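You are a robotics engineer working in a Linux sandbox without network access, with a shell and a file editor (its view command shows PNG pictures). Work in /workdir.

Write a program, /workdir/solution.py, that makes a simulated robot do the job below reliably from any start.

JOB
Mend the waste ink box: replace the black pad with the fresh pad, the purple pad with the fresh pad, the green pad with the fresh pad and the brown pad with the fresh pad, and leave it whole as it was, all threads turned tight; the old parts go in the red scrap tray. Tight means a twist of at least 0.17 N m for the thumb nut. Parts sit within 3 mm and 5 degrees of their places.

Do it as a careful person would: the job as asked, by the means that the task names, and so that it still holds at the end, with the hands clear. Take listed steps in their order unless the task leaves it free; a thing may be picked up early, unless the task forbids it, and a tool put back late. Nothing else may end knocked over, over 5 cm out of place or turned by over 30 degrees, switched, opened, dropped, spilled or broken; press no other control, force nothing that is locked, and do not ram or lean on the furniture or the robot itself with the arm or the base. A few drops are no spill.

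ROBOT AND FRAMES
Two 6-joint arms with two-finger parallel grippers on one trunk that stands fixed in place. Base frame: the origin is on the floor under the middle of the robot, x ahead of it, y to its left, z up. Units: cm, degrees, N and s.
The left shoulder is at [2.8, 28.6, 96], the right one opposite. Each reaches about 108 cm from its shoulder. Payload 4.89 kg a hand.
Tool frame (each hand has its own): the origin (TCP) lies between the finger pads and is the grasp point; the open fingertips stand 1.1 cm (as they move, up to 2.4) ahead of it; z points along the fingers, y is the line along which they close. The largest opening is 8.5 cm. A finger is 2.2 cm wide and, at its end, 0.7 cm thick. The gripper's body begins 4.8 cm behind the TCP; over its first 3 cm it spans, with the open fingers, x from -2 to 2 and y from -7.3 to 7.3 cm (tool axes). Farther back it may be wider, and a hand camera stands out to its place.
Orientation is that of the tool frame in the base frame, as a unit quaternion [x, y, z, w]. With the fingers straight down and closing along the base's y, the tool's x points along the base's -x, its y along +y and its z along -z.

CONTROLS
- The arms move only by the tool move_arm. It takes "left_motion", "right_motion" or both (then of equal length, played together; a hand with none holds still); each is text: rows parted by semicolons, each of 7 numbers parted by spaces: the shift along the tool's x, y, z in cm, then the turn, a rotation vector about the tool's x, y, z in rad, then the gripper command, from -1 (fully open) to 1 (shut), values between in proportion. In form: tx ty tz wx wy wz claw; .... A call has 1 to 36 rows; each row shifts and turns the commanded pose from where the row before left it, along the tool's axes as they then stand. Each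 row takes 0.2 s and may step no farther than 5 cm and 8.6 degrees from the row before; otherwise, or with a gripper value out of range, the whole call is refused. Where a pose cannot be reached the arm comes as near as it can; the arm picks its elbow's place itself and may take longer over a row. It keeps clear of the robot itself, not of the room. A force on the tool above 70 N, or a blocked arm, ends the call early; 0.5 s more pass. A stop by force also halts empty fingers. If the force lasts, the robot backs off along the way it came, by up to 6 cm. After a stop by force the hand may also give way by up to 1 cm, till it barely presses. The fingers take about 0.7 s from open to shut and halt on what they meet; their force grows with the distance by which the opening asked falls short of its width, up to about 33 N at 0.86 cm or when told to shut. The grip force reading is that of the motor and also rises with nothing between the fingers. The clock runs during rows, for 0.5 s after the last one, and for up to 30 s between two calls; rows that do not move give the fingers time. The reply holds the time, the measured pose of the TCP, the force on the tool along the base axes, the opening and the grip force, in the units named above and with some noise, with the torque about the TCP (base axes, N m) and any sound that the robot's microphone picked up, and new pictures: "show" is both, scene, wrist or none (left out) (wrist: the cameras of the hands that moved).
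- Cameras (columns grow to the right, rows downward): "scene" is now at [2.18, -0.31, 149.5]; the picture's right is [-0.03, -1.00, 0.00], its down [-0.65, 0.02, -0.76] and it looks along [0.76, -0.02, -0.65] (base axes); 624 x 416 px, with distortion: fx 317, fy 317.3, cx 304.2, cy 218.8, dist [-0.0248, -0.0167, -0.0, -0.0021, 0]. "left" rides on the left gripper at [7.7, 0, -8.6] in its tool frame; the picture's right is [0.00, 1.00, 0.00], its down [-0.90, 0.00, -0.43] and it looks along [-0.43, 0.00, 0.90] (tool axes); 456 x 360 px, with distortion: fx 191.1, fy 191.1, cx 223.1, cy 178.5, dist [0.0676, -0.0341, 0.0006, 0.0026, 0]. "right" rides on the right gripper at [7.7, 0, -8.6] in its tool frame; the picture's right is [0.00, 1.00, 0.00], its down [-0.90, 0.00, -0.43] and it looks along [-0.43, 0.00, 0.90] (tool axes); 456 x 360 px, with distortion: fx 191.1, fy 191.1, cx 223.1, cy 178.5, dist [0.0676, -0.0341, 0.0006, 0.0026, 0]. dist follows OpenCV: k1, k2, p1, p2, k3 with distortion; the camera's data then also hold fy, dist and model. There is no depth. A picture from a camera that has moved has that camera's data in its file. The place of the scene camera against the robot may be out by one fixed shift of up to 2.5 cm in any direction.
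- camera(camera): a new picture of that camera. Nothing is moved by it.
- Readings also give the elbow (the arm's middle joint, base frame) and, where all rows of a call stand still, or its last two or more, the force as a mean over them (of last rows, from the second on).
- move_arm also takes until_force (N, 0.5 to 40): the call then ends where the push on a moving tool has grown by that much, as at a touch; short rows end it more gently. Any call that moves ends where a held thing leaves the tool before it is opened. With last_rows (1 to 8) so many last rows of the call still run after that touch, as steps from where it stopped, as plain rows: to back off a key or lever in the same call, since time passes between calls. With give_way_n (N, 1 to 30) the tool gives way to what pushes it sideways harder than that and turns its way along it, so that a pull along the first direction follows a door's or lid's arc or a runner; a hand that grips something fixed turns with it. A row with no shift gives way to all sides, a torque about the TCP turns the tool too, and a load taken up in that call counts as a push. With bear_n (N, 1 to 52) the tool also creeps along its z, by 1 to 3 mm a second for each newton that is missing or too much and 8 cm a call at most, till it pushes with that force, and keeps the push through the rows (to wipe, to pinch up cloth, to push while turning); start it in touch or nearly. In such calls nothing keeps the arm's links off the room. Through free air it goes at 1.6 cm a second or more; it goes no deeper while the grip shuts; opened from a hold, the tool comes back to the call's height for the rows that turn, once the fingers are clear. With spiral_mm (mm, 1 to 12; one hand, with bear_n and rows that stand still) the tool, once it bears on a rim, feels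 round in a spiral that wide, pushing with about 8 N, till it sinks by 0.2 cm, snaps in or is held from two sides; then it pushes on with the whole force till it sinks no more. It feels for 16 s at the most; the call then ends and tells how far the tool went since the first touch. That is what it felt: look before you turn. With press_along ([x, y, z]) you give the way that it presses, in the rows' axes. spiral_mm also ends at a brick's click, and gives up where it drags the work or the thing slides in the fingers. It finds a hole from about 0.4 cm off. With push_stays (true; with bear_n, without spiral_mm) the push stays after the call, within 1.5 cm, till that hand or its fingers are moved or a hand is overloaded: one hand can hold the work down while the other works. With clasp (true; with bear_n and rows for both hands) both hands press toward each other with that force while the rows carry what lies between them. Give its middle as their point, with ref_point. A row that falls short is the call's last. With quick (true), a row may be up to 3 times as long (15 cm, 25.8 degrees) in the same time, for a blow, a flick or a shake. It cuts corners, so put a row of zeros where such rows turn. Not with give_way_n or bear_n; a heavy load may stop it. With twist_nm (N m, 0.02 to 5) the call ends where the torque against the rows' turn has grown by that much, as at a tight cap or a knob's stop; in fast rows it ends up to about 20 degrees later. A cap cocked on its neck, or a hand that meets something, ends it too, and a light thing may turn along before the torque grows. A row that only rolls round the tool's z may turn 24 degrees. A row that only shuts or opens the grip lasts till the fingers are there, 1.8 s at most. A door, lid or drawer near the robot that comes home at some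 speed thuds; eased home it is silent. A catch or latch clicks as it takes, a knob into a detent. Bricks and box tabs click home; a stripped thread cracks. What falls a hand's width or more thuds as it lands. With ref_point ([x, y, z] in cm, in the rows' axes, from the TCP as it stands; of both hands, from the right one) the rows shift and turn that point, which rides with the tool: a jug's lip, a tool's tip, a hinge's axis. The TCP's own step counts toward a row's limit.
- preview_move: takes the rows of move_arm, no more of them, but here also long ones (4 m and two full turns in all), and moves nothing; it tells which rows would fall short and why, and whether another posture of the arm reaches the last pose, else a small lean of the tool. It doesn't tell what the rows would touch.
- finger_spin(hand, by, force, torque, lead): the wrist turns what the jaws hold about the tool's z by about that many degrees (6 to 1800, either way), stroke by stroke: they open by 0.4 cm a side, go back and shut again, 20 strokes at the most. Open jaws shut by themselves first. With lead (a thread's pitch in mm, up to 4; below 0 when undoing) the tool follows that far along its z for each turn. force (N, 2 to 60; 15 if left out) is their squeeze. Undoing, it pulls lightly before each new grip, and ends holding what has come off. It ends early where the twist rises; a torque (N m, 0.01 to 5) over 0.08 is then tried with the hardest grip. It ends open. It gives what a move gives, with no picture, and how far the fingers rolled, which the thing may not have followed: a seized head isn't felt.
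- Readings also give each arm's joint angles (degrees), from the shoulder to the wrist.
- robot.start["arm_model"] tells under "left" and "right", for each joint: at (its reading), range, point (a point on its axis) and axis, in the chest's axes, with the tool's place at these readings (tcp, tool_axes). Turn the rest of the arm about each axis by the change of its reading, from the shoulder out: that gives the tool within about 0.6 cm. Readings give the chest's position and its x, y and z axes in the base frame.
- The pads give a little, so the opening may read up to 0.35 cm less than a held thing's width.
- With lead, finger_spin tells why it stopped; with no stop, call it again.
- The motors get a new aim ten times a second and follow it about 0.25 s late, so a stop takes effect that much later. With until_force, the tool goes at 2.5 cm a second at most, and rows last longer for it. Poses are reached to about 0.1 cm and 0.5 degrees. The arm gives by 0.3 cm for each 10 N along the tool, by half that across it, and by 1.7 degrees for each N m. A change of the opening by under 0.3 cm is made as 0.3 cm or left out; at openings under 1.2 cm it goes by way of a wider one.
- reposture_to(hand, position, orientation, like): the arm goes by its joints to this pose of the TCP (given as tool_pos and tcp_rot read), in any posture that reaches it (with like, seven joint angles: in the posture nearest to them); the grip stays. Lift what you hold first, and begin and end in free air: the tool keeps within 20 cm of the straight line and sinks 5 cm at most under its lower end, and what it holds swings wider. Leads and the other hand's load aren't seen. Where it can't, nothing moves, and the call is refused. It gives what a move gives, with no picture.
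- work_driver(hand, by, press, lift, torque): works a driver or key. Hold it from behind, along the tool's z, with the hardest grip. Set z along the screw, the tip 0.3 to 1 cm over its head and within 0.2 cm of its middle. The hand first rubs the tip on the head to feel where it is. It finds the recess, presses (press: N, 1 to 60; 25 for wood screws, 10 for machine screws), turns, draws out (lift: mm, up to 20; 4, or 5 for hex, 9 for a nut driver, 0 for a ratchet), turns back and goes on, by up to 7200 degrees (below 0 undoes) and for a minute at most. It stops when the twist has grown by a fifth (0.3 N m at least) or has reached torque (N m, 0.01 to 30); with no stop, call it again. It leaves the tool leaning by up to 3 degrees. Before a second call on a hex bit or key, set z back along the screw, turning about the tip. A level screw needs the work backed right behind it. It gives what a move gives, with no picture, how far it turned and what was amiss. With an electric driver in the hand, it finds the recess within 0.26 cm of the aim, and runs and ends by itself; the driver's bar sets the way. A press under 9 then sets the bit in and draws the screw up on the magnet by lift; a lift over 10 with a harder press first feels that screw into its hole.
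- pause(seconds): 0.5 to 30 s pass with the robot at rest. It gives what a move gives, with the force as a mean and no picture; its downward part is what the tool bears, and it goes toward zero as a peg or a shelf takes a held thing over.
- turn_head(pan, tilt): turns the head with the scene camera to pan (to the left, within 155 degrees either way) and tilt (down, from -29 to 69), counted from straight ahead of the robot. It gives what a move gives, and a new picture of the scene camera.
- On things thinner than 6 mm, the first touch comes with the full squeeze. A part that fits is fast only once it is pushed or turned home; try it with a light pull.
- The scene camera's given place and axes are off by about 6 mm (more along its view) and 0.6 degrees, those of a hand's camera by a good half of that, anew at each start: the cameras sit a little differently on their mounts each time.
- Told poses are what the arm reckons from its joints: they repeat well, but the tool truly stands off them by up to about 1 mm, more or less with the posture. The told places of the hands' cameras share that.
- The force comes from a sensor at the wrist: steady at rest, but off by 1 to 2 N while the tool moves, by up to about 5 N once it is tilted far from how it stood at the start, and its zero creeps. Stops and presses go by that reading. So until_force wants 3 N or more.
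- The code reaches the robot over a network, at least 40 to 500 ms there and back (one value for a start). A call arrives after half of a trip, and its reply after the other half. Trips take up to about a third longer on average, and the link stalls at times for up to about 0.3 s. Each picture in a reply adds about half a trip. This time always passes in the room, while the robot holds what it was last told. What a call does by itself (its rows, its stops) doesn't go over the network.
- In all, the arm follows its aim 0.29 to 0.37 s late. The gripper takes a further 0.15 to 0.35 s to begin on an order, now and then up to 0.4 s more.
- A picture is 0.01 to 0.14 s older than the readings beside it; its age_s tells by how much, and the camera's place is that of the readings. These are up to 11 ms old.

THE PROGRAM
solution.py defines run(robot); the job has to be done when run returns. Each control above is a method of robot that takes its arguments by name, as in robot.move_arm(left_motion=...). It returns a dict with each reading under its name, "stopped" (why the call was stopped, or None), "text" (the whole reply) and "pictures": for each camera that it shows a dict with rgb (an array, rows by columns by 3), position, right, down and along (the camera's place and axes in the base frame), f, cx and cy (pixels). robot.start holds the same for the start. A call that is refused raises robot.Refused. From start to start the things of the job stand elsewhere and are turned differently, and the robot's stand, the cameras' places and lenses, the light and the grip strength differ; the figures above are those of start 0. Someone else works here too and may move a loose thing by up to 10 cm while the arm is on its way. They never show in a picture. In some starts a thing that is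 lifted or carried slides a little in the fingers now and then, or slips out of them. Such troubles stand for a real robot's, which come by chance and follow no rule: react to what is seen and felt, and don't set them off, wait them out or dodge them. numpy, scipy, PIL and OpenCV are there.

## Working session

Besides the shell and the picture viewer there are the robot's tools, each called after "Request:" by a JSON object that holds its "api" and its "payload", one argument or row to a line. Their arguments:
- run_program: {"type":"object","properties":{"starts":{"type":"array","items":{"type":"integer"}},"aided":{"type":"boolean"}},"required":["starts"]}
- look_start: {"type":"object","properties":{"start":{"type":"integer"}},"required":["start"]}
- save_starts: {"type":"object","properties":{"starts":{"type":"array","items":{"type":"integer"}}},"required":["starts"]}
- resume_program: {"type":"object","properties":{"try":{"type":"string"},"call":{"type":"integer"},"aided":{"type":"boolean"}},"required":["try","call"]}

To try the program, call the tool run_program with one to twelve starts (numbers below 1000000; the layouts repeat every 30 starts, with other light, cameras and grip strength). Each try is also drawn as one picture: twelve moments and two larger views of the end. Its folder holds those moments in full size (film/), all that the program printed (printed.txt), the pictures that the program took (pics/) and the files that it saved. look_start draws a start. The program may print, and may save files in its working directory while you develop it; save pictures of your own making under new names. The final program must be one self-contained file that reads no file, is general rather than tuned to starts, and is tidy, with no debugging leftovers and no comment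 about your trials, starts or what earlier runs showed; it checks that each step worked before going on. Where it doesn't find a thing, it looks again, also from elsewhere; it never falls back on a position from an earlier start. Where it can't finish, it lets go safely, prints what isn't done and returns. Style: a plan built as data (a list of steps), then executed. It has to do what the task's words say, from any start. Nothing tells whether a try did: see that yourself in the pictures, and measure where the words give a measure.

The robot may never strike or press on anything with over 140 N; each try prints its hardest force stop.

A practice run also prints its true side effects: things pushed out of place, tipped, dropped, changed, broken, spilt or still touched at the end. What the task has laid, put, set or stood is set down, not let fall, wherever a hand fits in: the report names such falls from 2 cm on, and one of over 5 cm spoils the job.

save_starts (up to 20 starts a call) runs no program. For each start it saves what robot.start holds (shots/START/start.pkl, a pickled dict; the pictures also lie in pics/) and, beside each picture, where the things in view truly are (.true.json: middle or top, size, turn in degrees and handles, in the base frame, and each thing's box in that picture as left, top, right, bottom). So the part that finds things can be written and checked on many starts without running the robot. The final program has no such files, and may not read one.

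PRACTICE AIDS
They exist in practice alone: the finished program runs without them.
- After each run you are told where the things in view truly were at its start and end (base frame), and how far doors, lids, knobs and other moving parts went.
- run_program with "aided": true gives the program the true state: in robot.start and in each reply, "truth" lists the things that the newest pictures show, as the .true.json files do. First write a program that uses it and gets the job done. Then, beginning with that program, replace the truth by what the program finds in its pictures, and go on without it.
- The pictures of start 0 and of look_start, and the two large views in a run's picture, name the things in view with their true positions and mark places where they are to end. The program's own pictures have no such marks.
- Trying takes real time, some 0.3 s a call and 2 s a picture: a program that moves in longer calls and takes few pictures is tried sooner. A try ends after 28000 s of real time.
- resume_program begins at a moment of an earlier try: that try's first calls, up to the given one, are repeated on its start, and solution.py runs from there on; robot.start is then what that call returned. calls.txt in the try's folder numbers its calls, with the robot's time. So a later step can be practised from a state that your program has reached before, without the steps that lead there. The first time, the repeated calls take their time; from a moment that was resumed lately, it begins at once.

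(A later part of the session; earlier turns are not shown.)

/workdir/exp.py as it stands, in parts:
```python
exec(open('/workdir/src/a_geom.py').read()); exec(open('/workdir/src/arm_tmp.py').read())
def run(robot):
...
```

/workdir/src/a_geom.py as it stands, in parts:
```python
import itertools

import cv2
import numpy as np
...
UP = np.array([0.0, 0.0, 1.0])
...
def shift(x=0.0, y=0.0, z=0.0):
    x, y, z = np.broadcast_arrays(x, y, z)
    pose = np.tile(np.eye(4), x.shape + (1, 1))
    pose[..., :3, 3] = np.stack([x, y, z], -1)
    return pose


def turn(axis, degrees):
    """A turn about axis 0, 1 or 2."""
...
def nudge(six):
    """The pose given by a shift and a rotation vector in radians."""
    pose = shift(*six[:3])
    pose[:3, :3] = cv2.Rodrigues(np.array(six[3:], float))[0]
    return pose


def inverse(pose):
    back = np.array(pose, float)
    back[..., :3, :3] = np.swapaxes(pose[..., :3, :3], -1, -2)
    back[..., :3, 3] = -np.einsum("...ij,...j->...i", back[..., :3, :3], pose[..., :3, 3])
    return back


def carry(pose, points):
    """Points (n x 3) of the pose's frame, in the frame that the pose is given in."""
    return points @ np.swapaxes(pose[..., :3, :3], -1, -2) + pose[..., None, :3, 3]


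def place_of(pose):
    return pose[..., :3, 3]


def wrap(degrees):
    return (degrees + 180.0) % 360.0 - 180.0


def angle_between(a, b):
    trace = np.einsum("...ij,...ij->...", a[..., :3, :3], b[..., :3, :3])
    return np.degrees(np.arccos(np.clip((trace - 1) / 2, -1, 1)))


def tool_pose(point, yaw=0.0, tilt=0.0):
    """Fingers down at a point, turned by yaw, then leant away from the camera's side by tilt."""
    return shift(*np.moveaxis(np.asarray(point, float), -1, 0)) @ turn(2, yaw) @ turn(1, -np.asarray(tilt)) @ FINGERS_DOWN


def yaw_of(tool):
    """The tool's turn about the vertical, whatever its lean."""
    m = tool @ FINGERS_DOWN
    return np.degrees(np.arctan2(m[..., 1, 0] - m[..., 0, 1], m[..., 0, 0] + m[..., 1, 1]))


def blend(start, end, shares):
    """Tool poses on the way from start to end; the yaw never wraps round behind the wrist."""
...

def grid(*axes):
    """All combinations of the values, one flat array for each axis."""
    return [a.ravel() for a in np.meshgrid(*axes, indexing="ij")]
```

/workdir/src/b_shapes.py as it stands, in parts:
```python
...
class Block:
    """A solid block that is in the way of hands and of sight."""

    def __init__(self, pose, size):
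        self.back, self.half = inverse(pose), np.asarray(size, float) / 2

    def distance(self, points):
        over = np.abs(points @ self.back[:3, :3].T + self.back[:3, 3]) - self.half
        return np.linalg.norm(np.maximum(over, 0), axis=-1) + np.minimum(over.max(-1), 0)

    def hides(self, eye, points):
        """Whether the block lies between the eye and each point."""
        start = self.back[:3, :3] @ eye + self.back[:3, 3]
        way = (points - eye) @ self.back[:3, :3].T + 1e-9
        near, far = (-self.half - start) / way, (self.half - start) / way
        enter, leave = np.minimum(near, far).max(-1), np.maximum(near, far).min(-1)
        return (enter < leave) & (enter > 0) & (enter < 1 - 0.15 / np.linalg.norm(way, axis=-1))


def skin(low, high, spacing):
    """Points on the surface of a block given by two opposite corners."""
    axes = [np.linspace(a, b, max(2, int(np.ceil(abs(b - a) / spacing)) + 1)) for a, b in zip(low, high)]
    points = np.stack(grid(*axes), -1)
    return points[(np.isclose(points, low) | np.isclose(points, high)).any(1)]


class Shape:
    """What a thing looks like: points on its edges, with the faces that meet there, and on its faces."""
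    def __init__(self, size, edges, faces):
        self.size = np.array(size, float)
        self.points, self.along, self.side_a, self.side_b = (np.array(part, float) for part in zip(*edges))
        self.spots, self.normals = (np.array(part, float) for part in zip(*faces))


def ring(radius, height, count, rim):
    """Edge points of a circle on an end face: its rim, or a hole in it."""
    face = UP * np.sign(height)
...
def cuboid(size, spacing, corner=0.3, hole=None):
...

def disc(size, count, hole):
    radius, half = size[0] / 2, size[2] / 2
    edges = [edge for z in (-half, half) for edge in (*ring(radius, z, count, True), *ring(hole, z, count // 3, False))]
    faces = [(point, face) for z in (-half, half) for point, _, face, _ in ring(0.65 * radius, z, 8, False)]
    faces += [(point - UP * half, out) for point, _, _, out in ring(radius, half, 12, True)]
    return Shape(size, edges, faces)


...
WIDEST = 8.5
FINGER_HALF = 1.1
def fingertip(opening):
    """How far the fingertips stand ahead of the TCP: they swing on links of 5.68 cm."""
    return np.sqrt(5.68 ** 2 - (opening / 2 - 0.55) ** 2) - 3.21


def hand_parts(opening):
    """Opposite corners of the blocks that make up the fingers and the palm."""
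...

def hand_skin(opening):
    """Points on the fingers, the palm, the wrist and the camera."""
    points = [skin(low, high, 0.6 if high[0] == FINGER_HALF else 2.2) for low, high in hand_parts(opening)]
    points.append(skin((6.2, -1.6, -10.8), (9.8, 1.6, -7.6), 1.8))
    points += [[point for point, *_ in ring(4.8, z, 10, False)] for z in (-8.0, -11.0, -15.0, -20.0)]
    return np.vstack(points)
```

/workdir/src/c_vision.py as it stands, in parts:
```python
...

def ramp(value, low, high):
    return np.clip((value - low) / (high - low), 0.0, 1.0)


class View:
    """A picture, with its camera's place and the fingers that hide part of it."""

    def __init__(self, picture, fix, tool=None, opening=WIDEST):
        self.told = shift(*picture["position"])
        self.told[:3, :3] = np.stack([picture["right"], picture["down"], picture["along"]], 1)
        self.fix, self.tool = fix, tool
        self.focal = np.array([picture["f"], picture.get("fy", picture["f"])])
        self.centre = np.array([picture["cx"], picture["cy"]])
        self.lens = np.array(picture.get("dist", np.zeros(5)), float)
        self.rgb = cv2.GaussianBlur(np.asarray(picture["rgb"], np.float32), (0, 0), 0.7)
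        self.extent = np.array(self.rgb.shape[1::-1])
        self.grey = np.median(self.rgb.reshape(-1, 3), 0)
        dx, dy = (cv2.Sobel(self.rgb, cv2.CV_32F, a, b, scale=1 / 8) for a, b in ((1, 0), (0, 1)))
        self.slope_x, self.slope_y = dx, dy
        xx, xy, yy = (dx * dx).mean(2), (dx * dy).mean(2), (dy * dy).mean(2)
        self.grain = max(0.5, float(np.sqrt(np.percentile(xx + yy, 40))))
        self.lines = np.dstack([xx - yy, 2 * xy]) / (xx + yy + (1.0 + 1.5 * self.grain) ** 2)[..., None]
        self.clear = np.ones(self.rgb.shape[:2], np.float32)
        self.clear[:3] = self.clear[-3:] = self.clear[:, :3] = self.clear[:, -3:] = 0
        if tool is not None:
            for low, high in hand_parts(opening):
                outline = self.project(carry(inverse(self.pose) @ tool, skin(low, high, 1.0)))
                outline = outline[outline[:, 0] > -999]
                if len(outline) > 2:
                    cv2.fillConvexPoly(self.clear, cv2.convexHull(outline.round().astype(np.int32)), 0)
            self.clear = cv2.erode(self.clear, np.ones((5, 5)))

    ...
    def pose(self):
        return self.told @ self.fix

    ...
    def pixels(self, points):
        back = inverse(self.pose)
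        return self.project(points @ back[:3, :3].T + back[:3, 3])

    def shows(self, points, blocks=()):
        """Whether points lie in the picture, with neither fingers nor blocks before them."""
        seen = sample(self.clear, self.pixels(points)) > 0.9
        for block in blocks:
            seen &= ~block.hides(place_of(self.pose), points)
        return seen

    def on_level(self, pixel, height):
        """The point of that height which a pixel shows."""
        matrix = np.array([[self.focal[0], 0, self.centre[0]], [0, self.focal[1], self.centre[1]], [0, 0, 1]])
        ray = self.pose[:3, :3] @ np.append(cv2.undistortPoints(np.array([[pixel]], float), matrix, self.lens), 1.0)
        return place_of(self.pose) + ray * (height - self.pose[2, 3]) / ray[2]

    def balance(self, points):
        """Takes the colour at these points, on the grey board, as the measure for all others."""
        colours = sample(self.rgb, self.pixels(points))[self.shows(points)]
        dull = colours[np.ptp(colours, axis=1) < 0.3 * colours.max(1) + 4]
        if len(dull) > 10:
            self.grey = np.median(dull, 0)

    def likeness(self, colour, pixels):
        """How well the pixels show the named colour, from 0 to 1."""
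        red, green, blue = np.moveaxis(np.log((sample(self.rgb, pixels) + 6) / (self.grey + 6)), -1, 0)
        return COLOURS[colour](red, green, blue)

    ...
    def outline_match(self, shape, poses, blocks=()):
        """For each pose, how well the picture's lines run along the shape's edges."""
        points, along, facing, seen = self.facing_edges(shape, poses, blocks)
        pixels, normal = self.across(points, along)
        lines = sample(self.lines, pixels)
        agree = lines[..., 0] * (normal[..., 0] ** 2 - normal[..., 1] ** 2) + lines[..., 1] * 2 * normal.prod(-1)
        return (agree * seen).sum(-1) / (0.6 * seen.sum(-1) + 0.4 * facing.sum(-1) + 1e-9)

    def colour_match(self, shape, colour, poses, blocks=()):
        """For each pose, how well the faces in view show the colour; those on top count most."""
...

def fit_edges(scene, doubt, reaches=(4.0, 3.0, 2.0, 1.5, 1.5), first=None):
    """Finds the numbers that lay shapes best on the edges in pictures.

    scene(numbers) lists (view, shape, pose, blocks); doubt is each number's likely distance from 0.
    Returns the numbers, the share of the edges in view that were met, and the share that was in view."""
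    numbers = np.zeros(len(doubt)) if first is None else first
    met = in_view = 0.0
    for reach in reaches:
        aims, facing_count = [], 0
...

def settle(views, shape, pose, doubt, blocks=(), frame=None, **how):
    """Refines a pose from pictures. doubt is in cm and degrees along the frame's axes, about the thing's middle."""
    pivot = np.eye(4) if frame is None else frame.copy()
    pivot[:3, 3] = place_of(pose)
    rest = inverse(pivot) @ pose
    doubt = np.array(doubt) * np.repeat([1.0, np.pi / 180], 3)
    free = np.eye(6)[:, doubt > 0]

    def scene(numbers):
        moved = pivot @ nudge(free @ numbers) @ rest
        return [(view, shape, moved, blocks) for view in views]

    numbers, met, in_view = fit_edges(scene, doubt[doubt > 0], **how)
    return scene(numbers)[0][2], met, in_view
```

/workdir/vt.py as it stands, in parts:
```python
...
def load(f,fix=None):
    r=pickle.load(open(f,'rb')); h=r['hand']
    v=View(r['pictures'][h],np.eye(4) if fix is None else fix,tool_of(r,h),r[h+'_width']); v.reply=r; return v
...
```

```bash
cd /workdir && cp -r src src_old && rm src/arm_tmp.py && python3 - <<'EOF'
import re
p='src/a_geom.py'; s=open(p).read()
s=s.replace('''import itertools

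import cv2''','''"""Mends the waste ink box: nut and cover off, four pads exchanged, cover and nut on again."""

import itertools
from collections import namedtuple
from dataclasses import dataclass, replace
from functools import lru_cache

import cv2''')
s=s.replace('''def wrap(degrees):
    return (degrees + 180.0) % 360.0 - 180.0


''','''def raised(pose, height):
    return shift(z=height) @ pose


def gap(a, b):
    return np.linalg.norm(place_of(a) - place_of(b), axis=-1)


''')
s=s.replace('''def grid(*axes):''','''def line(start, end, stride, degrees=8.0):
    """Evenly spaced tool poses after start, up to end."""
    swing = max(abs(yaw_of(end) - yaw_of(start)), angle_between(start, end))
    count = max(1, int(np.ceil(max(gap(start, end) / stride, swing / degrees))))
    while True:
        poses = blend(start, end, np.arange(count + 1) / count)
        if angle_between(poses[:-1], poses[1:]).max() <= degrees + 0.01:
            return poses[1:]
        count += 1


def ramp(value, low, high):
    return np.clip((value - low) / (high - low), 0.0, 1.0)


def grid(*axes):''')
open(p,'w').write(s)

p='src/b_shapes.py'; s=open(p).read()
s=s.replace('''    """A solid block that is in the way of hands and of sight."""

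    def __init__(self, pose, size):
        self.back, self.half = inverse(pose), np.asarray(size, float) / 2
''','''    """A solid block that is in the way of sight, and of hands, which keep a margin from it."""

    def __init__(self, pose, size, margin=0.15):
        self.back, self.half, self.margin = inverse(pose), np.asarray(size, float) / 2, margin
        extent = np.abs(pose[:3, :3]) @ self.half
        self.low, self.high = place_of(pose) - extent, place_of(pose) + extent
''')
s=s.replace('''def skin(low, high, spacing):''','''def room(points, blocks, enough=3.0):
    """For each set of points (sets x points x 3), the least room beyond the blocks' margins."""
    least = np.full(len(points), enough)
    low, high = points.min(0) - enough, points.max(0) + enough
    for block in blocks:
        near = ((low < block.high) & (high > block.low)).all(1)
        if near.any():
            least = np.minimum(least, block.distance(points[:, near]).min(1) - block.margin)
    return least


def skin(low, high, spacing):''')
s=s.replace('''def disc(size, count, hole):''','''def dish(size, spacing):
    """An open tray, known by its upper rim and its floor."""
    half = np.array(size) / 2
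    edges = [(point, along, UP, UP) for point, along, a, b in zip(*cuboid(size, spacing, corner=1.8).edges())
             if point[2] > 0 and along[2] == 0]
    return Shape(size, edges, [(spot * half, UP) for spot in np.stack(grid(*[np.linspace(-0.8, 0.8, 5)] * 2, [-0.7]), -1)])


def disc(size, count, hole):''')
s=s.replace('''        self.spots, self.normals = (np.array(part, float) for part in zip(*faces))
''','''        self.spots, self.normals = (np.array(part, float) for part in zip(*faces))

    def edges(self):
        return self.points, self.along, self.side_a, self.side_b
''')
s=s.replace('''def hand_skin(opening):
    """Points on the fingers, the palm, the wrist and the camera."""
    points = [skin(low, high, 0.6 if high[0] == FINGER_HALF else 2.2) for low, high in hand_parts(opening)]
''','''@lru_cache(maxsize=None)
def hand_skin(*openings):
    """Points on the fingers at these openings, and on the palm, the wrist and the camera."""
    points = [skin(low, high, 0.8 if high[0] == FINGER_HALF else 2.2) for opening in openings for low, high in hand_parts(opening)]
''')
s=s.replace("    return np.vstack(points)\n","    return np.unique(np.vstack(points), axis=0)\n")
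open(p,'w').write(s)

p='src/c_vision.py'; s=open(p).read()
s=s.replace('''def ramp(value, low, high):
    return np.clip((value - low) / (high - low), 0.0, 1.0)


''','''class Mount:
    """What carries a camera: where the box stands by its readings, and how the camera sits off its told place."""

    def __init__(self):
        self.frame, self.fix = np.eye(4), np.eye(4)


''')
s=s.replace("def __init__(self, picture, fix, tool=None, opening=WIDEST):","def __init__(self, picture, mount, tool=None, opening=WIDEST):")
s=s.replace("self.fix, self.tool = fix, tool","self.mount = mount")
s=s.replace("        return self.told @ self.fix","        return inverse(self.mount.frame) @ self.told @ self.mount.fix")
i=s.index("    def on_level"); j=s.index("    def balance")
s=s[:i]+s[j:]
open(p,'w').write(s)
EOF
cat > src/d_things.py <<'EOF'

# ------------------------------------------------------------------- the kit
# Work is done in the box's frame: its origin lies on the board under the stud, x points away from
# the robot and y along the box.

BENCH_HEIGHT = 74.6                      # a first guess for the board's face; it is measured by touch
BOARD_LOW, BOARD_HIGH = np.array([-15.5, -30.5]), np.array([8.5, 30.5])
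RIM_HEIGHT = 2.6
STUD_TOP = 6.1
TRAY_FLOOR = 0.4
BAYS = shift(0, [-5.35, -2.2, 2.2, 5.35], 2.3)
COVER_SEAT = shift(0, 0, 3.65)
NUT_SEAT = shift(0, 0, 5.4)
PITCH = 0.1
THREAD_START = 0.65                      # how far above its seat the nut meets the thread
UPRIGHT, ON_FLANK, ON_END = np.eye(4), turn(0, 90), turn(1, 90)
HALF_TURNS = np.array([UPRIGHT, turn(2, 180), turn(0, 180), turn(1, 180)])

BOARD = Block(shift(0, 0, -5), (200, 200, 10))
BACKDROP = [Block(shift(9.2, 0, 0) @ turn(1, 15.6) @ shift(10, 0, 0), (20, 200, 200), 0.8),     # the leaning leaflet
            Block(shift(23, -60, 0), (20, 82, 80), 0.5), Block(shift(23, 63, 0), (20, 82, 80), 0.5)]
FITTINGS = [Block(shift(0, 0, RIM_HEIGHT / 2), (5.8, 14, RIM_HEIGHT)),
            Block(shift(0, 0, 0.45), (8.8, 17.4, 0.9)),
            Block(shift(0, 0, STUD_TOP / 2), (0.5, 0.5, STUD_TOP), 0.1),
            *[Block(shift(x, 0, 0.45), (0.5, 62, 0.9)) for x in (BOARD_LOW[0] - 0.25, BOARD_HIGH[0] + 0.25)],
            *[Block(shift(-3.5, y, 0.45), (25, 0.5, 0.9)) for y in (BOARD_LOW[1] - 0.25, BOARD_HIGH[1] + 0.25)]]


def board_points(spacing):
    return np.stack(grid(*[np.arange(low, high, spacing) for low, high in zip(BOARD_LOW, BOARD_HIGH)], [0.0]), -1)


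class Kind:
    """A sort of thing: its size and looks, how it can lie, which turns leave it the same, and how it is gripped."""

    def __init__(self, size, shape, spacing, rests=(UPRIGHT,), twins=(UPRIGHT,), bites=(), squeeze=0.6):
        self.size, self.rests, self.twins = np.array(size), rests, np.array(twins)
        self.bites, self.squeeze = bites, squeeze
        self.fine, self.coarse = shape(size, spacing), shape(size, 2.5 * spacing)
        self.skin = skin(-self.size / 2, self.size / 2, 0.85)

    def height(self, pose):
        return np.abs(pose[..., 2, :3]) @ self.size


PAD = Kind((5.0, 2.5, 3.8), cuboid, 0.35, (UPRIGHT, ON_FLANK, ON_END), HALF_TURNS, bites=(2.1, 1.35), squeeze=1.1)
COVER = Kind((5.8, 14.0, 2.1), lambda size, spacing: cuboid(size, spacing, 0.5, hole=0.36), 0.5, bites=(1.7,))
NUT = Kind((2.4, 2.4, 1.4), lambda size, spacing: disc(size, round(13 / spacing ** 0.5), hole=0.28), 0.3, (UPRIGHT, ON_FLANK),
           [turn(2, yaw) @ flip for flip in HALF_TURNS[::2] for yaw in range(0, 360, 30)], bites=(1.13,))
TRAY = Kind((19.0, 15.0, 2.8), dish, 1.0)


@dataclass(eq=False)
class Thing:
    name: str
    kind: Kind
    colour: str
    pose: np.ndarray = None              # where it was last known to be
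    lost: bool = True
    held: bool = False

    def in_box(self):
        return not self.lost and not self.held and (np.abs(place_of(self.pose)[:2]) < (2.0, 6.5)).all()

    def sits(self, seat, within=0.28, degrees=4.5):
        return (not self.lost and not self.held and gap(self.pose, seat) < within
                and angle_between(self.pose, seat @ self.kind.twins).min() < degrees)

    def blocks(self):
        if self.kind is not TRAY:
            return [Block(self.pose, self.kind.size, 0.1 if self.in_box() else 0.3)]
        length, width, height = TRAY.size
        return [Block(self.pose @ shift(z=(TRAY_FLOOR - height) / 2), (length, width, TRAY_FLOOR), 0.1),
                *[Block(self.pose @ shift(x=side * (length - 0.9) / 2), (0.9, width, height), 0.3) for side in (-1, 1)],
                *[Block(self.pose @ shift(y=side * (width - 0.9) / 2), (length, 0.9, height), 0.3) for side in (-1, 1)]]


# ------------------------------------------------------------ finding things

def best_apart(poses, scores, count, apart):
    """The best poses, leaving out near copies of better ones."""
    chosen, scores = [], np.array(scores, float)
    while len(chosen) < count and len(scores) and scores.max() > -np.inf:
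        best = poses[scores.argmax()]
        chosen.append(best)
        alike = np.abs((poses[:, :3, :3] * best[:3, :3]).sum(1)).min(1) > 0.9
        scores[alike & (gap(poses, best) < apart)] = -np.inf
    return chosen


def judge(view, kind, colour, pose, doubt, blocks=()):
    """Refines a pose and tells, from 0 to 1, how well the picture bears it out."""
    pose, met, in_view = settle(view, kind.fine, pose, doubt, blocks)
    hue = view.colour_match(kind.fine, colour, pose, blocks)
    return met * (0.4 + 0.6 * ramp(hue, 0.05, 0.5)) * (0.5 + 0.5 * ramp(in_view, 0.15, 0.6)), pose


def sightings(view, kind, colour, floor, blocks=(), count=4, yaws=np.arange(0.0, 180.0, 9.0)):
    """Looks for things that rest on these floor points. Returns (merit, pose), the best first."""
    poses = []
    around = np.array([[1, 0, 0], [-1, 0, 0], [0, 1, 0], [0, -1, 0]]) * kind.size[:2].min() * 0.3
    for rest in kind.rests:
        height = kind.height(rest)
        tops = floor[:, None] + UP * height + around
        shown = (view.likeness(colour, view.pixels(tops)) * view.shows(tops, blocks)).mean(1)
        spots = floor[shown > 0.24] + UP * height / 2
        turns = turn(2, [0.0] if kind is NUT and rest is UPRIGHT else yaws) @ rest
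        poses.append((shift(*spots.T)[:, None] @ turns).reshape(-1, 4, 4))
    poses = np.concatenate(poses)
    if not len(poses):
        return []
    rough = np.concatenate([view.outline_match(kind.coarse, batch) for batch in np.array_split(poses, len(poses) // 4000 + 1)])
    poses = poses[np.argsort(-rough)[:500 * count]]
    scores = view.outline_match(kind.coarse, poses, blocks) + 0.4 * view.colour_match(kind.coarse, colour, poses, blocks)
    found = [judge(view, kind, colour, pose, (0.5, 0.5, 0.1, 0, 0, 6), blocks) for pose in best_apart(poses, scores, 4 * count, 0.8)]
    return sorted(found, key=lambda sighting: -sighting[0])


def box_guesses(view):
    """Rough frames for the shut box from the head's picture, the likeliest first."""
    view.grey = np.full(3, view.grey.mean())
    frames = shift(*grid(np.arange(40.0, 105.0, 0.4), np.arange(-50.0, 50.0, 0.4), [BENCH_HEIGHT]))
    tops = carry(frames, np.array([[0, -3.5, 4.7], [0, 3.5, 4.7]]))
    frames = frames[(view.shows(tops) * view.likeness("blue", view.pixels(tops))).min(1) > 0.4]
    frames = (frames[:, None] @ turn(2, np.arange(-30.0, 31.0, 10.0))).reshape(-1, 4, 4)
    if not len(frames):
        return []
    scores = (view.outline_match(COVER.coarse, frames @ COVER_SEAT) + view.colour_match(COVER.coarse, "blue", frames @ COVER_SEAT)
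              + 0.5 * view.colour_match(NUT.coarse, "yellow", frames @ NUT_SEAT))
    return best_apart(frames[scores > 1.15], scores[scores > 1.15], 2, 8.0)
EOF
cat > src/e_calib.py <<'EOF'


def calibrate(views, mount, height_known):
    """Finds together the box's frame and how the camera truly sits on the hand, from views of the shut box.

    Both go into the mount. Returns the share of the edges that were met."""
    doubt = np.array([2, 2, 1e-3 if height_known else 1, 0.05, 0.1, 0.1, 0.5, 0.5, 0.7, 0.007, 0.007, 0.007])
    corners, guess = skin(-COVER.size / 2, COVER.size / 2, 99), mount.frame

    def adopt(numbers):
        mount.frame, mount.fix = guess @ nudge([*numbers[:3], 0, 0, numbers[3]]), nudge(numbers[6:])
        return shift(*numbers[4:6]) @ COVER_SEAT

    # First each view by itself, as the camera may be off by more than edges can be followed.
    seen = []
    for view in views:
        frames = shift(*grid(*[np.arange(-1.8, 1.81, 0.3)] * 3))
        scores = view.outline_match(COVER.coarse, frames @ COVER_SEAT) + view.outline_match(NUT.coarse, frames @ NUT_SEAT)
        _, pose = max((judge(view, COVER, "blue", frame @ COVER_SEAT, (0.5, 0.5, 0.5, 0.5, 0.5, 3))
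                       for frame in best_apart(frames, scores, 4, 0.5)), key=lambda sighting: sighting[0])
        seen.append(carry(inverse(view.pose) @ pose, corners))

    def gaps(numbers):
        cover = adopt(numbers)
        misses = [(carry(inverse(view.pose) @ cover, corners) - points) / 0.3 for view, points in zip(views, seen)]
        return np.concatenate([np.ravel(misses), numbers / doubt])

    def scene(numbers):
        cover = adopt(numbers)
        return ([(view, COVER.fine, cover, [Block(NUT_SEAT, NUT.size + 0.2)]) for view in views]
                + [(view, NUT.fine, NUT_SEAT, []) for view in views])

    first = least_squares(gaps, np.zeros(len(doubt)), x_scale=doubt, loss="soft_l1").x
    numbers, met, _ = fit_edges(scene, doubt, (3.0, 2.0, 1.5, 1.5), first)
    adopt(numbers)
    return met
EOF
python3 - <<'EOF'
p='/workdir/src/c_vision.py'; s=open(p).read()
i=s.index("def settle(")
s=s[:i]+'''def settle(view, shape, pose, doubt, blocks=(), frame=None):
    """Refines a pose from a picture. doubt is in cm and degrees along the frame's axes, about the thing's middle."""
    pivot = np.eye(4) if frame is None else frame.copy()
    pivot[:3, 3] = place_of(pose)
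    rest = inverse(pivot) @ pose
    doubt = np.array(doubt) * np.repeat([1.0, np.pi / 180], 3)
    free = np.eye(6)[:, doubt > 0]

    def scene(numbers):
        return [(view, shape, pivot @ nudge(free @ numbers) @ rest, blocks)]

    numbers, met, in_view = fit_edges(scene, doubt[doubt > 0], (4.0, 3.0, 2.0, 1.5))
    return scene(numbers)[0][2], met, in_view

'''
s=s.replace("def fit_edges(scene, doubt, reaches=(4.0, 3.0, 2.0, 1.5, 1.5), first=None):","def fit_edges(scene, doubt, reaches, first=None):")
open(p,'w').write(s)
EOF
```

```text
(no output)
```

```bash
cd /workdir && cat > src/f_arm.py <<'EOF'


# ------------------------------------------------------------------ the arms

class Trouble(Exception):
    """Something didn't work out; the step may be tried again."""


class Arm(Mount):
    """One arm with its hand and camera. Poses are in the box's frame."""

    def __init__(self, robot, side, readings):
        super().__init__()
        self.robot, self.side, self.readings = robot, side, readings
        self.opening = WIDEST
        self.load = self.hold = None     # the thing in the hand, and its pose in the tool's frame
        self.parked = False
        model = readings["arm_model"][side]
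        point, axis = np.array(model["point"]), np.array(model["axis"])
        bones = point[[3, 4]] - point[[1, 3]]
        self.shoulder = point[0] + readings["chest position"]
        self.span = np.linalg.norm(np.cross(bones, axis[1]), axis=1).sum()
        self.sidestep = (point[5] - point[0]) @ axis[1]
        self.wrist_length = abs((point[6] - point[5]) @ axis[5])
        self.hand_length = abs((model["tcp"] - point[5]) @ axis[6])

    def reading(self, name):
        return self.readings[f"{self.side}_{name}"]

    @property
    def tool(self):
        told = shift(*self.reading("tool_pos"))
        told[:3, :3] = Rotation.from_quat(self.reading("tcp_rot")).as_matrix()
        return inverse(self.frame) @ told

    def posture(self, tools):
        """For tool poses: the stretch to spare, the last joint's angle, and the centres of the two wrist joints."""
        shoulder = carry(inverse(self.frame), self.shoulder[None])[0]
        outer = place_of(tools) - self.hand_length * tools[..., :3, 2]
        way = outer - shoulder
        pan = np.arctan2(way[..., 1], way[..., 0]) - np.arcsin(np.clip(self.sidestep / np.hypot(way[..., 0], way[..., 1]), -1, 1))
        across = np.stack([-np.sin(pan), np.cos(pan), np.zeros_like(pan)], -1)
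        link = np.cross(tools[..., :3, 2], across)
        link /= np.linalg.norm(link, axis=-1, keepdims=True) + 1e-9
        inner = outer - self.wrist_length * link
        spare = self.span - np.linalg.norm(inner - self.sidestep * across - shoulder, axis=-1)
        roll = np.degrees(np.arctan2((link * tools[..., :3, 1]).sum(-1), -(link * tools[..., :3, 0]).sum(-1)))
        return spare, roll, np.stack([outer, inner])

    def strain(self, tools, least=0.6):
        """About 0 where the poses are easy to reach, more where they are hard, infinite where they can't be had."""
        spare, roll, wrists = self.posture(tools)
        clear = np.min([block.distance(wrists) for block in BACKDROP], (0, 1)) > 6.5
        can = clear & (spare > least) & (np.abs(roll) < 152) & (np.abs(yaw_of(tools)) < 172)
        return np.where(can, ramp(spare, 3.0, 0.5) + 0.5 * (roll / 150) ** 2, np.inf)

    def skin(self):
        points = hand_skin(round(max(self.opening, self.reading("width")), 1))
        return np.vstack([points, carry(self.hold, self.load.kind.skin)]) if self.load else points

    def send(self, steps, **how):
        """Plays rows of shifts and turns. Returns the reply."""
        claw = 1 - 2 * self.opening / WIDEST
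        rows = ";".join(" ".join(f"{value:.5f}" for value in (*step, claw)) for step in steps)
        reply = self.robot.move_arm(**{f"{self.side}_motion": rows}, **how)
        self.readings.update(reply)
        if self.load and not self.grips():
            thing = self.load
            self.let_go()
            thing.lost = True
            raise Trouble(f"the {thing.name} slipped out of the fingers")
        return reply

    def play(self, poses, **how):
        """Leads the tool through the poses. Returns why it was stopped, if it was."""
        for first in range(0, len(poses), 36):
            chain = np.concatenate([[self.tool], poses[first:first + 36]])
            steps = inverse(chain[:-1]) @ chain[1:]
            stopped = self.send(np.hstack([place_of(steps), Rotation.from_matrix(steps[:, :3, :3]).as_rotvec()]), **how)["stopped"]
            if stopped:
                return stopped
        return None

    def glide(self, end, stride=1.2, **how):
        return self.play(line(self.tool, end, stride), **how)

    def swing(self, degrees, stride=23.9, **how):
        """Turns the hand about its own axis, to the left as seen from above. Returns why it was stopped, if it was."""
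        count = max(1, int(np.ceil(abs(degrees) / stride)))
        return self.send([(0, 0, 0, 0, 0, -np.radians(degrees) / count)] * count, **how)["stopped"]

    def grip(self, opening):
        self.opening = min(opening, WIDEST)
        self.send(np.zeros((1, 6)))

    def grips(self):
        return self.reading("width") > self.opening + 0.15

    def take(self, thing, hold):
        self.load, self.hold, thing.held = thing, hold, True

    def let_go(self):
        """Notes that the load is no longer held, and where it was last."""
        self.load.pose, self.load.held = self.tool @ self.hold, False
        self.load = self.hold = None

    def look(self):
        picture = self.send(np.zeros((1, 6)), show="wrist")["pictures"][self.side]
        view = View(picture, self, self.tool, self.reading("width"))
        view.balance(board_points(1.5))
        return view
EOF
cat > src/g_bench.py <<'EOF'


# ------------------------------------------------------- planning the moves

TRAVEL_HEIGHT = 7.5                      # of the empty fingers over the board: above all that stands on it
CARRY_HEIGHT = 4.7                       # of a load's underside: just above the pads
FINGER_ROOM = 1.4                        # how much wider than a thing the fingers open

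Goal = namedtuple("Goal", "places prices steepest tight", defaults=(56.0, False))
Move = namedtuple("Move", "price arm thing hold width place goal")


def grasps(thing):
    """Ways to grip a thing from above: its poses in the tool's frame, its widths between the fingers, and prices."""
    up = int(np.abs(thing.pose[2, :3]).argmax())
    order = [(up + 1) % 3, (up + 2) % 3, up]
    level = np.eye(4)[:, order + [3]] @ (UPRIGHT if thing.pose[2, up] > 0 else HALF_TURNS[2])
    size = thing.kind.size[order]
    yaw, tilt, bite = grid(np.arange(0, 360, 30 if thing.kind is NUT and up == 2 else 90),
                           [0, -7, 7, -14, 14, -21, 21, -28, 28, -35, 35, -45, 45, -55], thing.kind.bites)
    width = np.where(yaw % 180 == 0, size[1], size[0])
    yaw, tilt, bite, width = (values[width < WIDEST - FINGER_ROOM] for values in (yaw, tilt, bite, width))
    lean = np.radians(tilt)
    ahead = (bite / 2 - FINGER_HALF * np.abs(np.sin(lean))) / np.cos(lean) - fingertip(width - thing.kind.squeeze / 2)
    tools = level @ tool_pose(np.outer((size[2] - bite) / 2, UP), yaw, tilt) @ shift(z=ahead)
    return inverse(tools), width, (tilt / 25) ** 2 + 0.5 * (max(thing.kind.bites) - bite)


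def route(arm, goal, blocks):
    """Tool poses that lead to the goal, or to just above it if it lies low: up, then across as low as is safe."""
    points, start = arm.skin(), arm.tool
    stride, height = (3.0, CARRY_HEIGHT) if arm.load else (4.4, TRAVEL_HEIGHT)

    def lifted(poses, level):
        return raised(poses, np.maximum(level - carry(poses, points)[..., 2].min(-1), 0))

    def along(corners, level, step):
        return [lifted(line(a, b, step, 7.5), level) for a, b in zip(corners, corners[1:])]

    for level, front in itertools.product(height + np.arange(0.0, 8.0, 1.0), (None, -6.5, -11.0)):
        corners = [lifted(start, level), lifted(goal, level)]
        if front is not None:
            corners[1:1] = [shift(x=min(0.0, front - pose[0, 3])) @ pose for pose in corners]
        trial = np.concatenate([corners[:1], *along(corners, level, 1.2)])
        if np.isfinite(arm.strain(trial[1:], least=0.0)).all() and room(carry(trial, points), blocks, 1.5).min() > 0.3:
            legs = [line(start, corners[0], 1.5), *along(corners, level, stride)]
            legs = [leg for leg, before in zip(legs, [start, *corners]) if gap(before, leg[-1]) > 0.3 or len(leg) > 1] or legs[-1:]
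            return np.concatenate([np.concatenate([leg, leg[-1:]]) for leg in legs])[:-1]
    raise Trouble("there is no free way for the hand")


class Bench:
    """What is known of the things, and how the arms can move them."""

    def __init__(self, arms):
        self.arms = arms
        self.nut = Thing("thumb nut", NUT, "yellow", NUT_SEAT, lost=False)
        self.cover = Thing("cover", COVER, "blue", COVER_SEAT, lost=False)
        self.tray = Thing("scrap tray", TRAY, "red")
        self.fresh = [Thing("fresh pad", PAD, "white") for _ in BAYS]
        self.old, self.bays = {}, {}     # by the old pads' colours, once the box is open

    def things(self):
        return [self.tray, self.cover, self.nut, *self.fresh, *self.old.values()]

    def lying(self):
        return [thing for thing in self.things() if not thing.lost and not thing.held]

    def blocks(self, without=None):
        return [BOARD, *BACKDROP, *FITTINGS, *[block for thing in self.lying() if thing is not without for block in thing.blocks()]]

    def in_tray(self, thing):
        offset = place_of(inverse(self.tray.pose) @ thing.pose)
        return not thing.lost and not thing.held and (np.abs(offset) < TRAY.size / 2 + (-1.2, -1.2, 1.0)).all()

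    def on_board(self, thing):
        return thing in self.lying() and thing.pose[2, 3] - thing.kind.height(thing.pose) / 2 < 1.0 and not thing.in_box()

    # Goals: the places where a thing may be put, each with a price.

    def free_places(self, thing, floor, yaws, rests):
        """Poses in which the thing rests on one of the floor's points with room around it, and that room."""
        level, places, rooms = floor[0, 2], [], []
        blocks = [block for block in self.blocks(thing) if block.high[2] > level + 0.1]
        for rest in rests:
            half = np.abs(rest[:3, :3]) @ thing.kind.size / 2
            frames = (shift(*floor.T)[:, None] @ turn(2, yaws)).reshape(-1, 4, 4)
            space = room(carry(frames, skin((*-half[:2], 0.3), (*half[:2], 0.3), 1.4)), blocks)
            places.append(frames[space > 0.35] @ shift(z=half[2]) @ rest)
            rooms.append(space[space > 0.35])
        return np.concatenate(places), np.concatenate(rooms)

    def lie(self, thing):
        """The thing's present way of lying, made level, as a turn."""
        rests = np.array([rest @ twin for rest in thing.kind.rests for twin in HALF_TURNS[::2]] + [turn(0, -90)])
        return rests[(rests[:, 2, :3] @ thing.pose[2, :3]).argmax()]

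    def aside(self, thing):
        """Somewhere on the board, out of the way of the other things."""
        places, space = self.free_places(thing, board_points(1.2), np.arange(-90, 91, 15 if thing.kind is COVER else 30), [self.lie(thing)])
        hub = shift(0, -11, 0) if thing.kind is NUT else shift(-11, -5, 0)
        return cheapest(places, 0.1 * gap(places, hub) + 1.5 * ramp(space, 1.8, 0.3) + angle_between(places, self.lie(thing)) / 120)

    def scrap(self, thing):
        """In the tray, close to its walls or to other pads so that there is room for all."""
        spots = np.stack(grid(np.arange(-7.0, 7.1, 0.7), np.arange(-4.9, 5.0, 0.7), [TRAY_FLOOR - TRAY.size[2] / 2]), -1)
        floor = carry(self.tray.pose, spots)
        floor[:, 2] = TRAY_FLOOR
        heading = np.degrees(np.arctan2(self.tray.pose[1, 0], self.tray.pose[0, 0]))
        places, space = self.free_places(thing, floor, heading + np.arange(0, 360, 90), [self.lie(thing)])
        return cheapest(places, 0.5 * np.abs(space - 0.8) + 0.05 * gap(places, shift(-6, 0, 0)))

    def stopover(self, thing, rests, toward):
        """On the board in front of the box, to be gripped anew."""
        places, space = self.free_places(thing, board_points(2.0), np.arange(0, 360, 30), rests)
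        hub = shift(-10, toward[1, 3] / 2, 0)
        return cheapest(places, 0.08 * gap(places, hub) + 1.5 * ramp(space, 2.5, 0.3) + 0.7 * np.abs(places[:, 1, 0]))

    @staticmethod
    def seat(pose, steepest=30.0):
        return lambda thing: Goal(pose @ thing.kind.twins, np.zeros(len(thing.kind.twins)), steepest, tight=True)

    # Moves: which hand takes a thing how, and puts it where.

    def crowding(self, thing, tools, widths):
        """A price for how near the hand comes to other things; infinite where it would touch."""
        prices, blocks = np.zeros(len(tools)), self.blocks(thing)
        loose = [block for block in blocks if block.margin > 0.2]
        for width in np.unique(widths):
            points = carry(tools[widths == width], hand_skin(width + FINGER_ROOM, width - thing.kind.squeeze / 2))
            prices[widths == width] = np.where(room(points, blocks, 1.0) > 0, ramp(room(points, loose, 1.5), 0.8, 0.0), np.inf)
        return prices

    def moves(self, thing, goal):
        """The moves that take a thing to its goal in one go, the better ones first."""
        places, place_prices, steepest, _ = goal(thing)
        if thing.held:
            arms = [arm for arm in self.arms if arm.load is thing]
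            holds, prices = arms[0].hold[None], np.zeros(1)
            widths = np.array([thing.kind.size[np.abs(holds[0, 1, :3]).argmax()] if thing.kind is not NUT else NUT.size[0]])
        else:
            arms = self.arms
            holds, widths, prices = grasps(thing)
            prices = prices + self.crowding(thing, thing.pose @ inverse(holds), widths)
            prices = np.array([prices + reach_price(arm, thing.pose @ inverse(holds)) + 0.5 * arm.parked + (arm is not arms[0])
                               for arm in arms])
        prices = prices.reshape(len(arms), -1)
        steepness = np.degrees(np.arccos(np.clip(-places[:, 2, :3] @ holds[:, 2, :3].T, -1, 1)))
        who, where, how = np.nonzero(np.isfinite(prices)[:, None] & (steepness < steepest))
        ends = places[where] @ inverse(holds)[how]
        totals = prices[who, how] + place_prices[where] + (steepness[where, how] / 25) ** 2
        for index, arm in enumerate(arms):
            totals[who == index] += reach_price(arm, ends[who == index])
        order = np.argsort(totals)[:min(np.isfinite(totals).sum(), 3000)]
        for first in range(0, len(order), 150):
            batch = order[first:first + 150]
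            full = totals[batch] + self.crowding(thing, ends[batch], widths[how[batch]])
            for price, i in sorted(zip(full[np.isfinite(full)], batch[np.isfinite(full)])):
                yield Move(price, arms[who[i]], thing, holds[how[i]], widths[how[i]], places[where[i]], goal)

    def best_move(self, thing, goal):
        return next(self.moves(thing, goal), None)

    def next_move(self, things, goal):
        """The best move that takes one of the things to the goal, or else to where such a move can begin."""
        direct = [move for move in (self.best_move(thing, goal) for thing in things) if move]
        if direct:
            return min(direct, key=lambda move: move.price)
        fallback = None
        for thing in things:
            places = goal(thing).places
            if not len(places):
                continue
            for rests in ([HALF_TURNS[0], HALF_TURNS[2]], [self.lie(thing)]):
                tried = []
                for move in self.moves(thing, lambda it, rests=rests: self.stopover(it, rests, places[0])):
                    if any(gap(move.place, other) < 3 and angle_between(move.place, other @ HALF_TURNS).min() < 20 for other in tried):
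                        continue
                    if self.after(move, goal):
                        return move
                    fallback = fallback or (move if gap(move.place, thing.pose) > 4 else None)
                    tried.append(move.place)
                    if len(tried) == 8:
                        break
        if fallback:
            return fallback
        raise Trouble(f"no hand can move the {things[0].name}")

    def after(self, move, goal):
        """The best move to the goal once this one is made."""
        before, move.thing.pose = move.thing.pose, move.place
        onward = self.best_move(move.thing, goal)
        move.thing.pose = before
        return onward


def cheapest(places, prices, count=900):
    order = np.argsort(prices)[:count]
    return Goal(places[order], prices[order])


def reach_price(arm, tools):
    """The strain of an arm at these poses and on the way down to them."""
    return np.maximum(arm.strain(tools), arm.strain(raised(tools, 6.0)))
EOF
```

```text
(no output)
```

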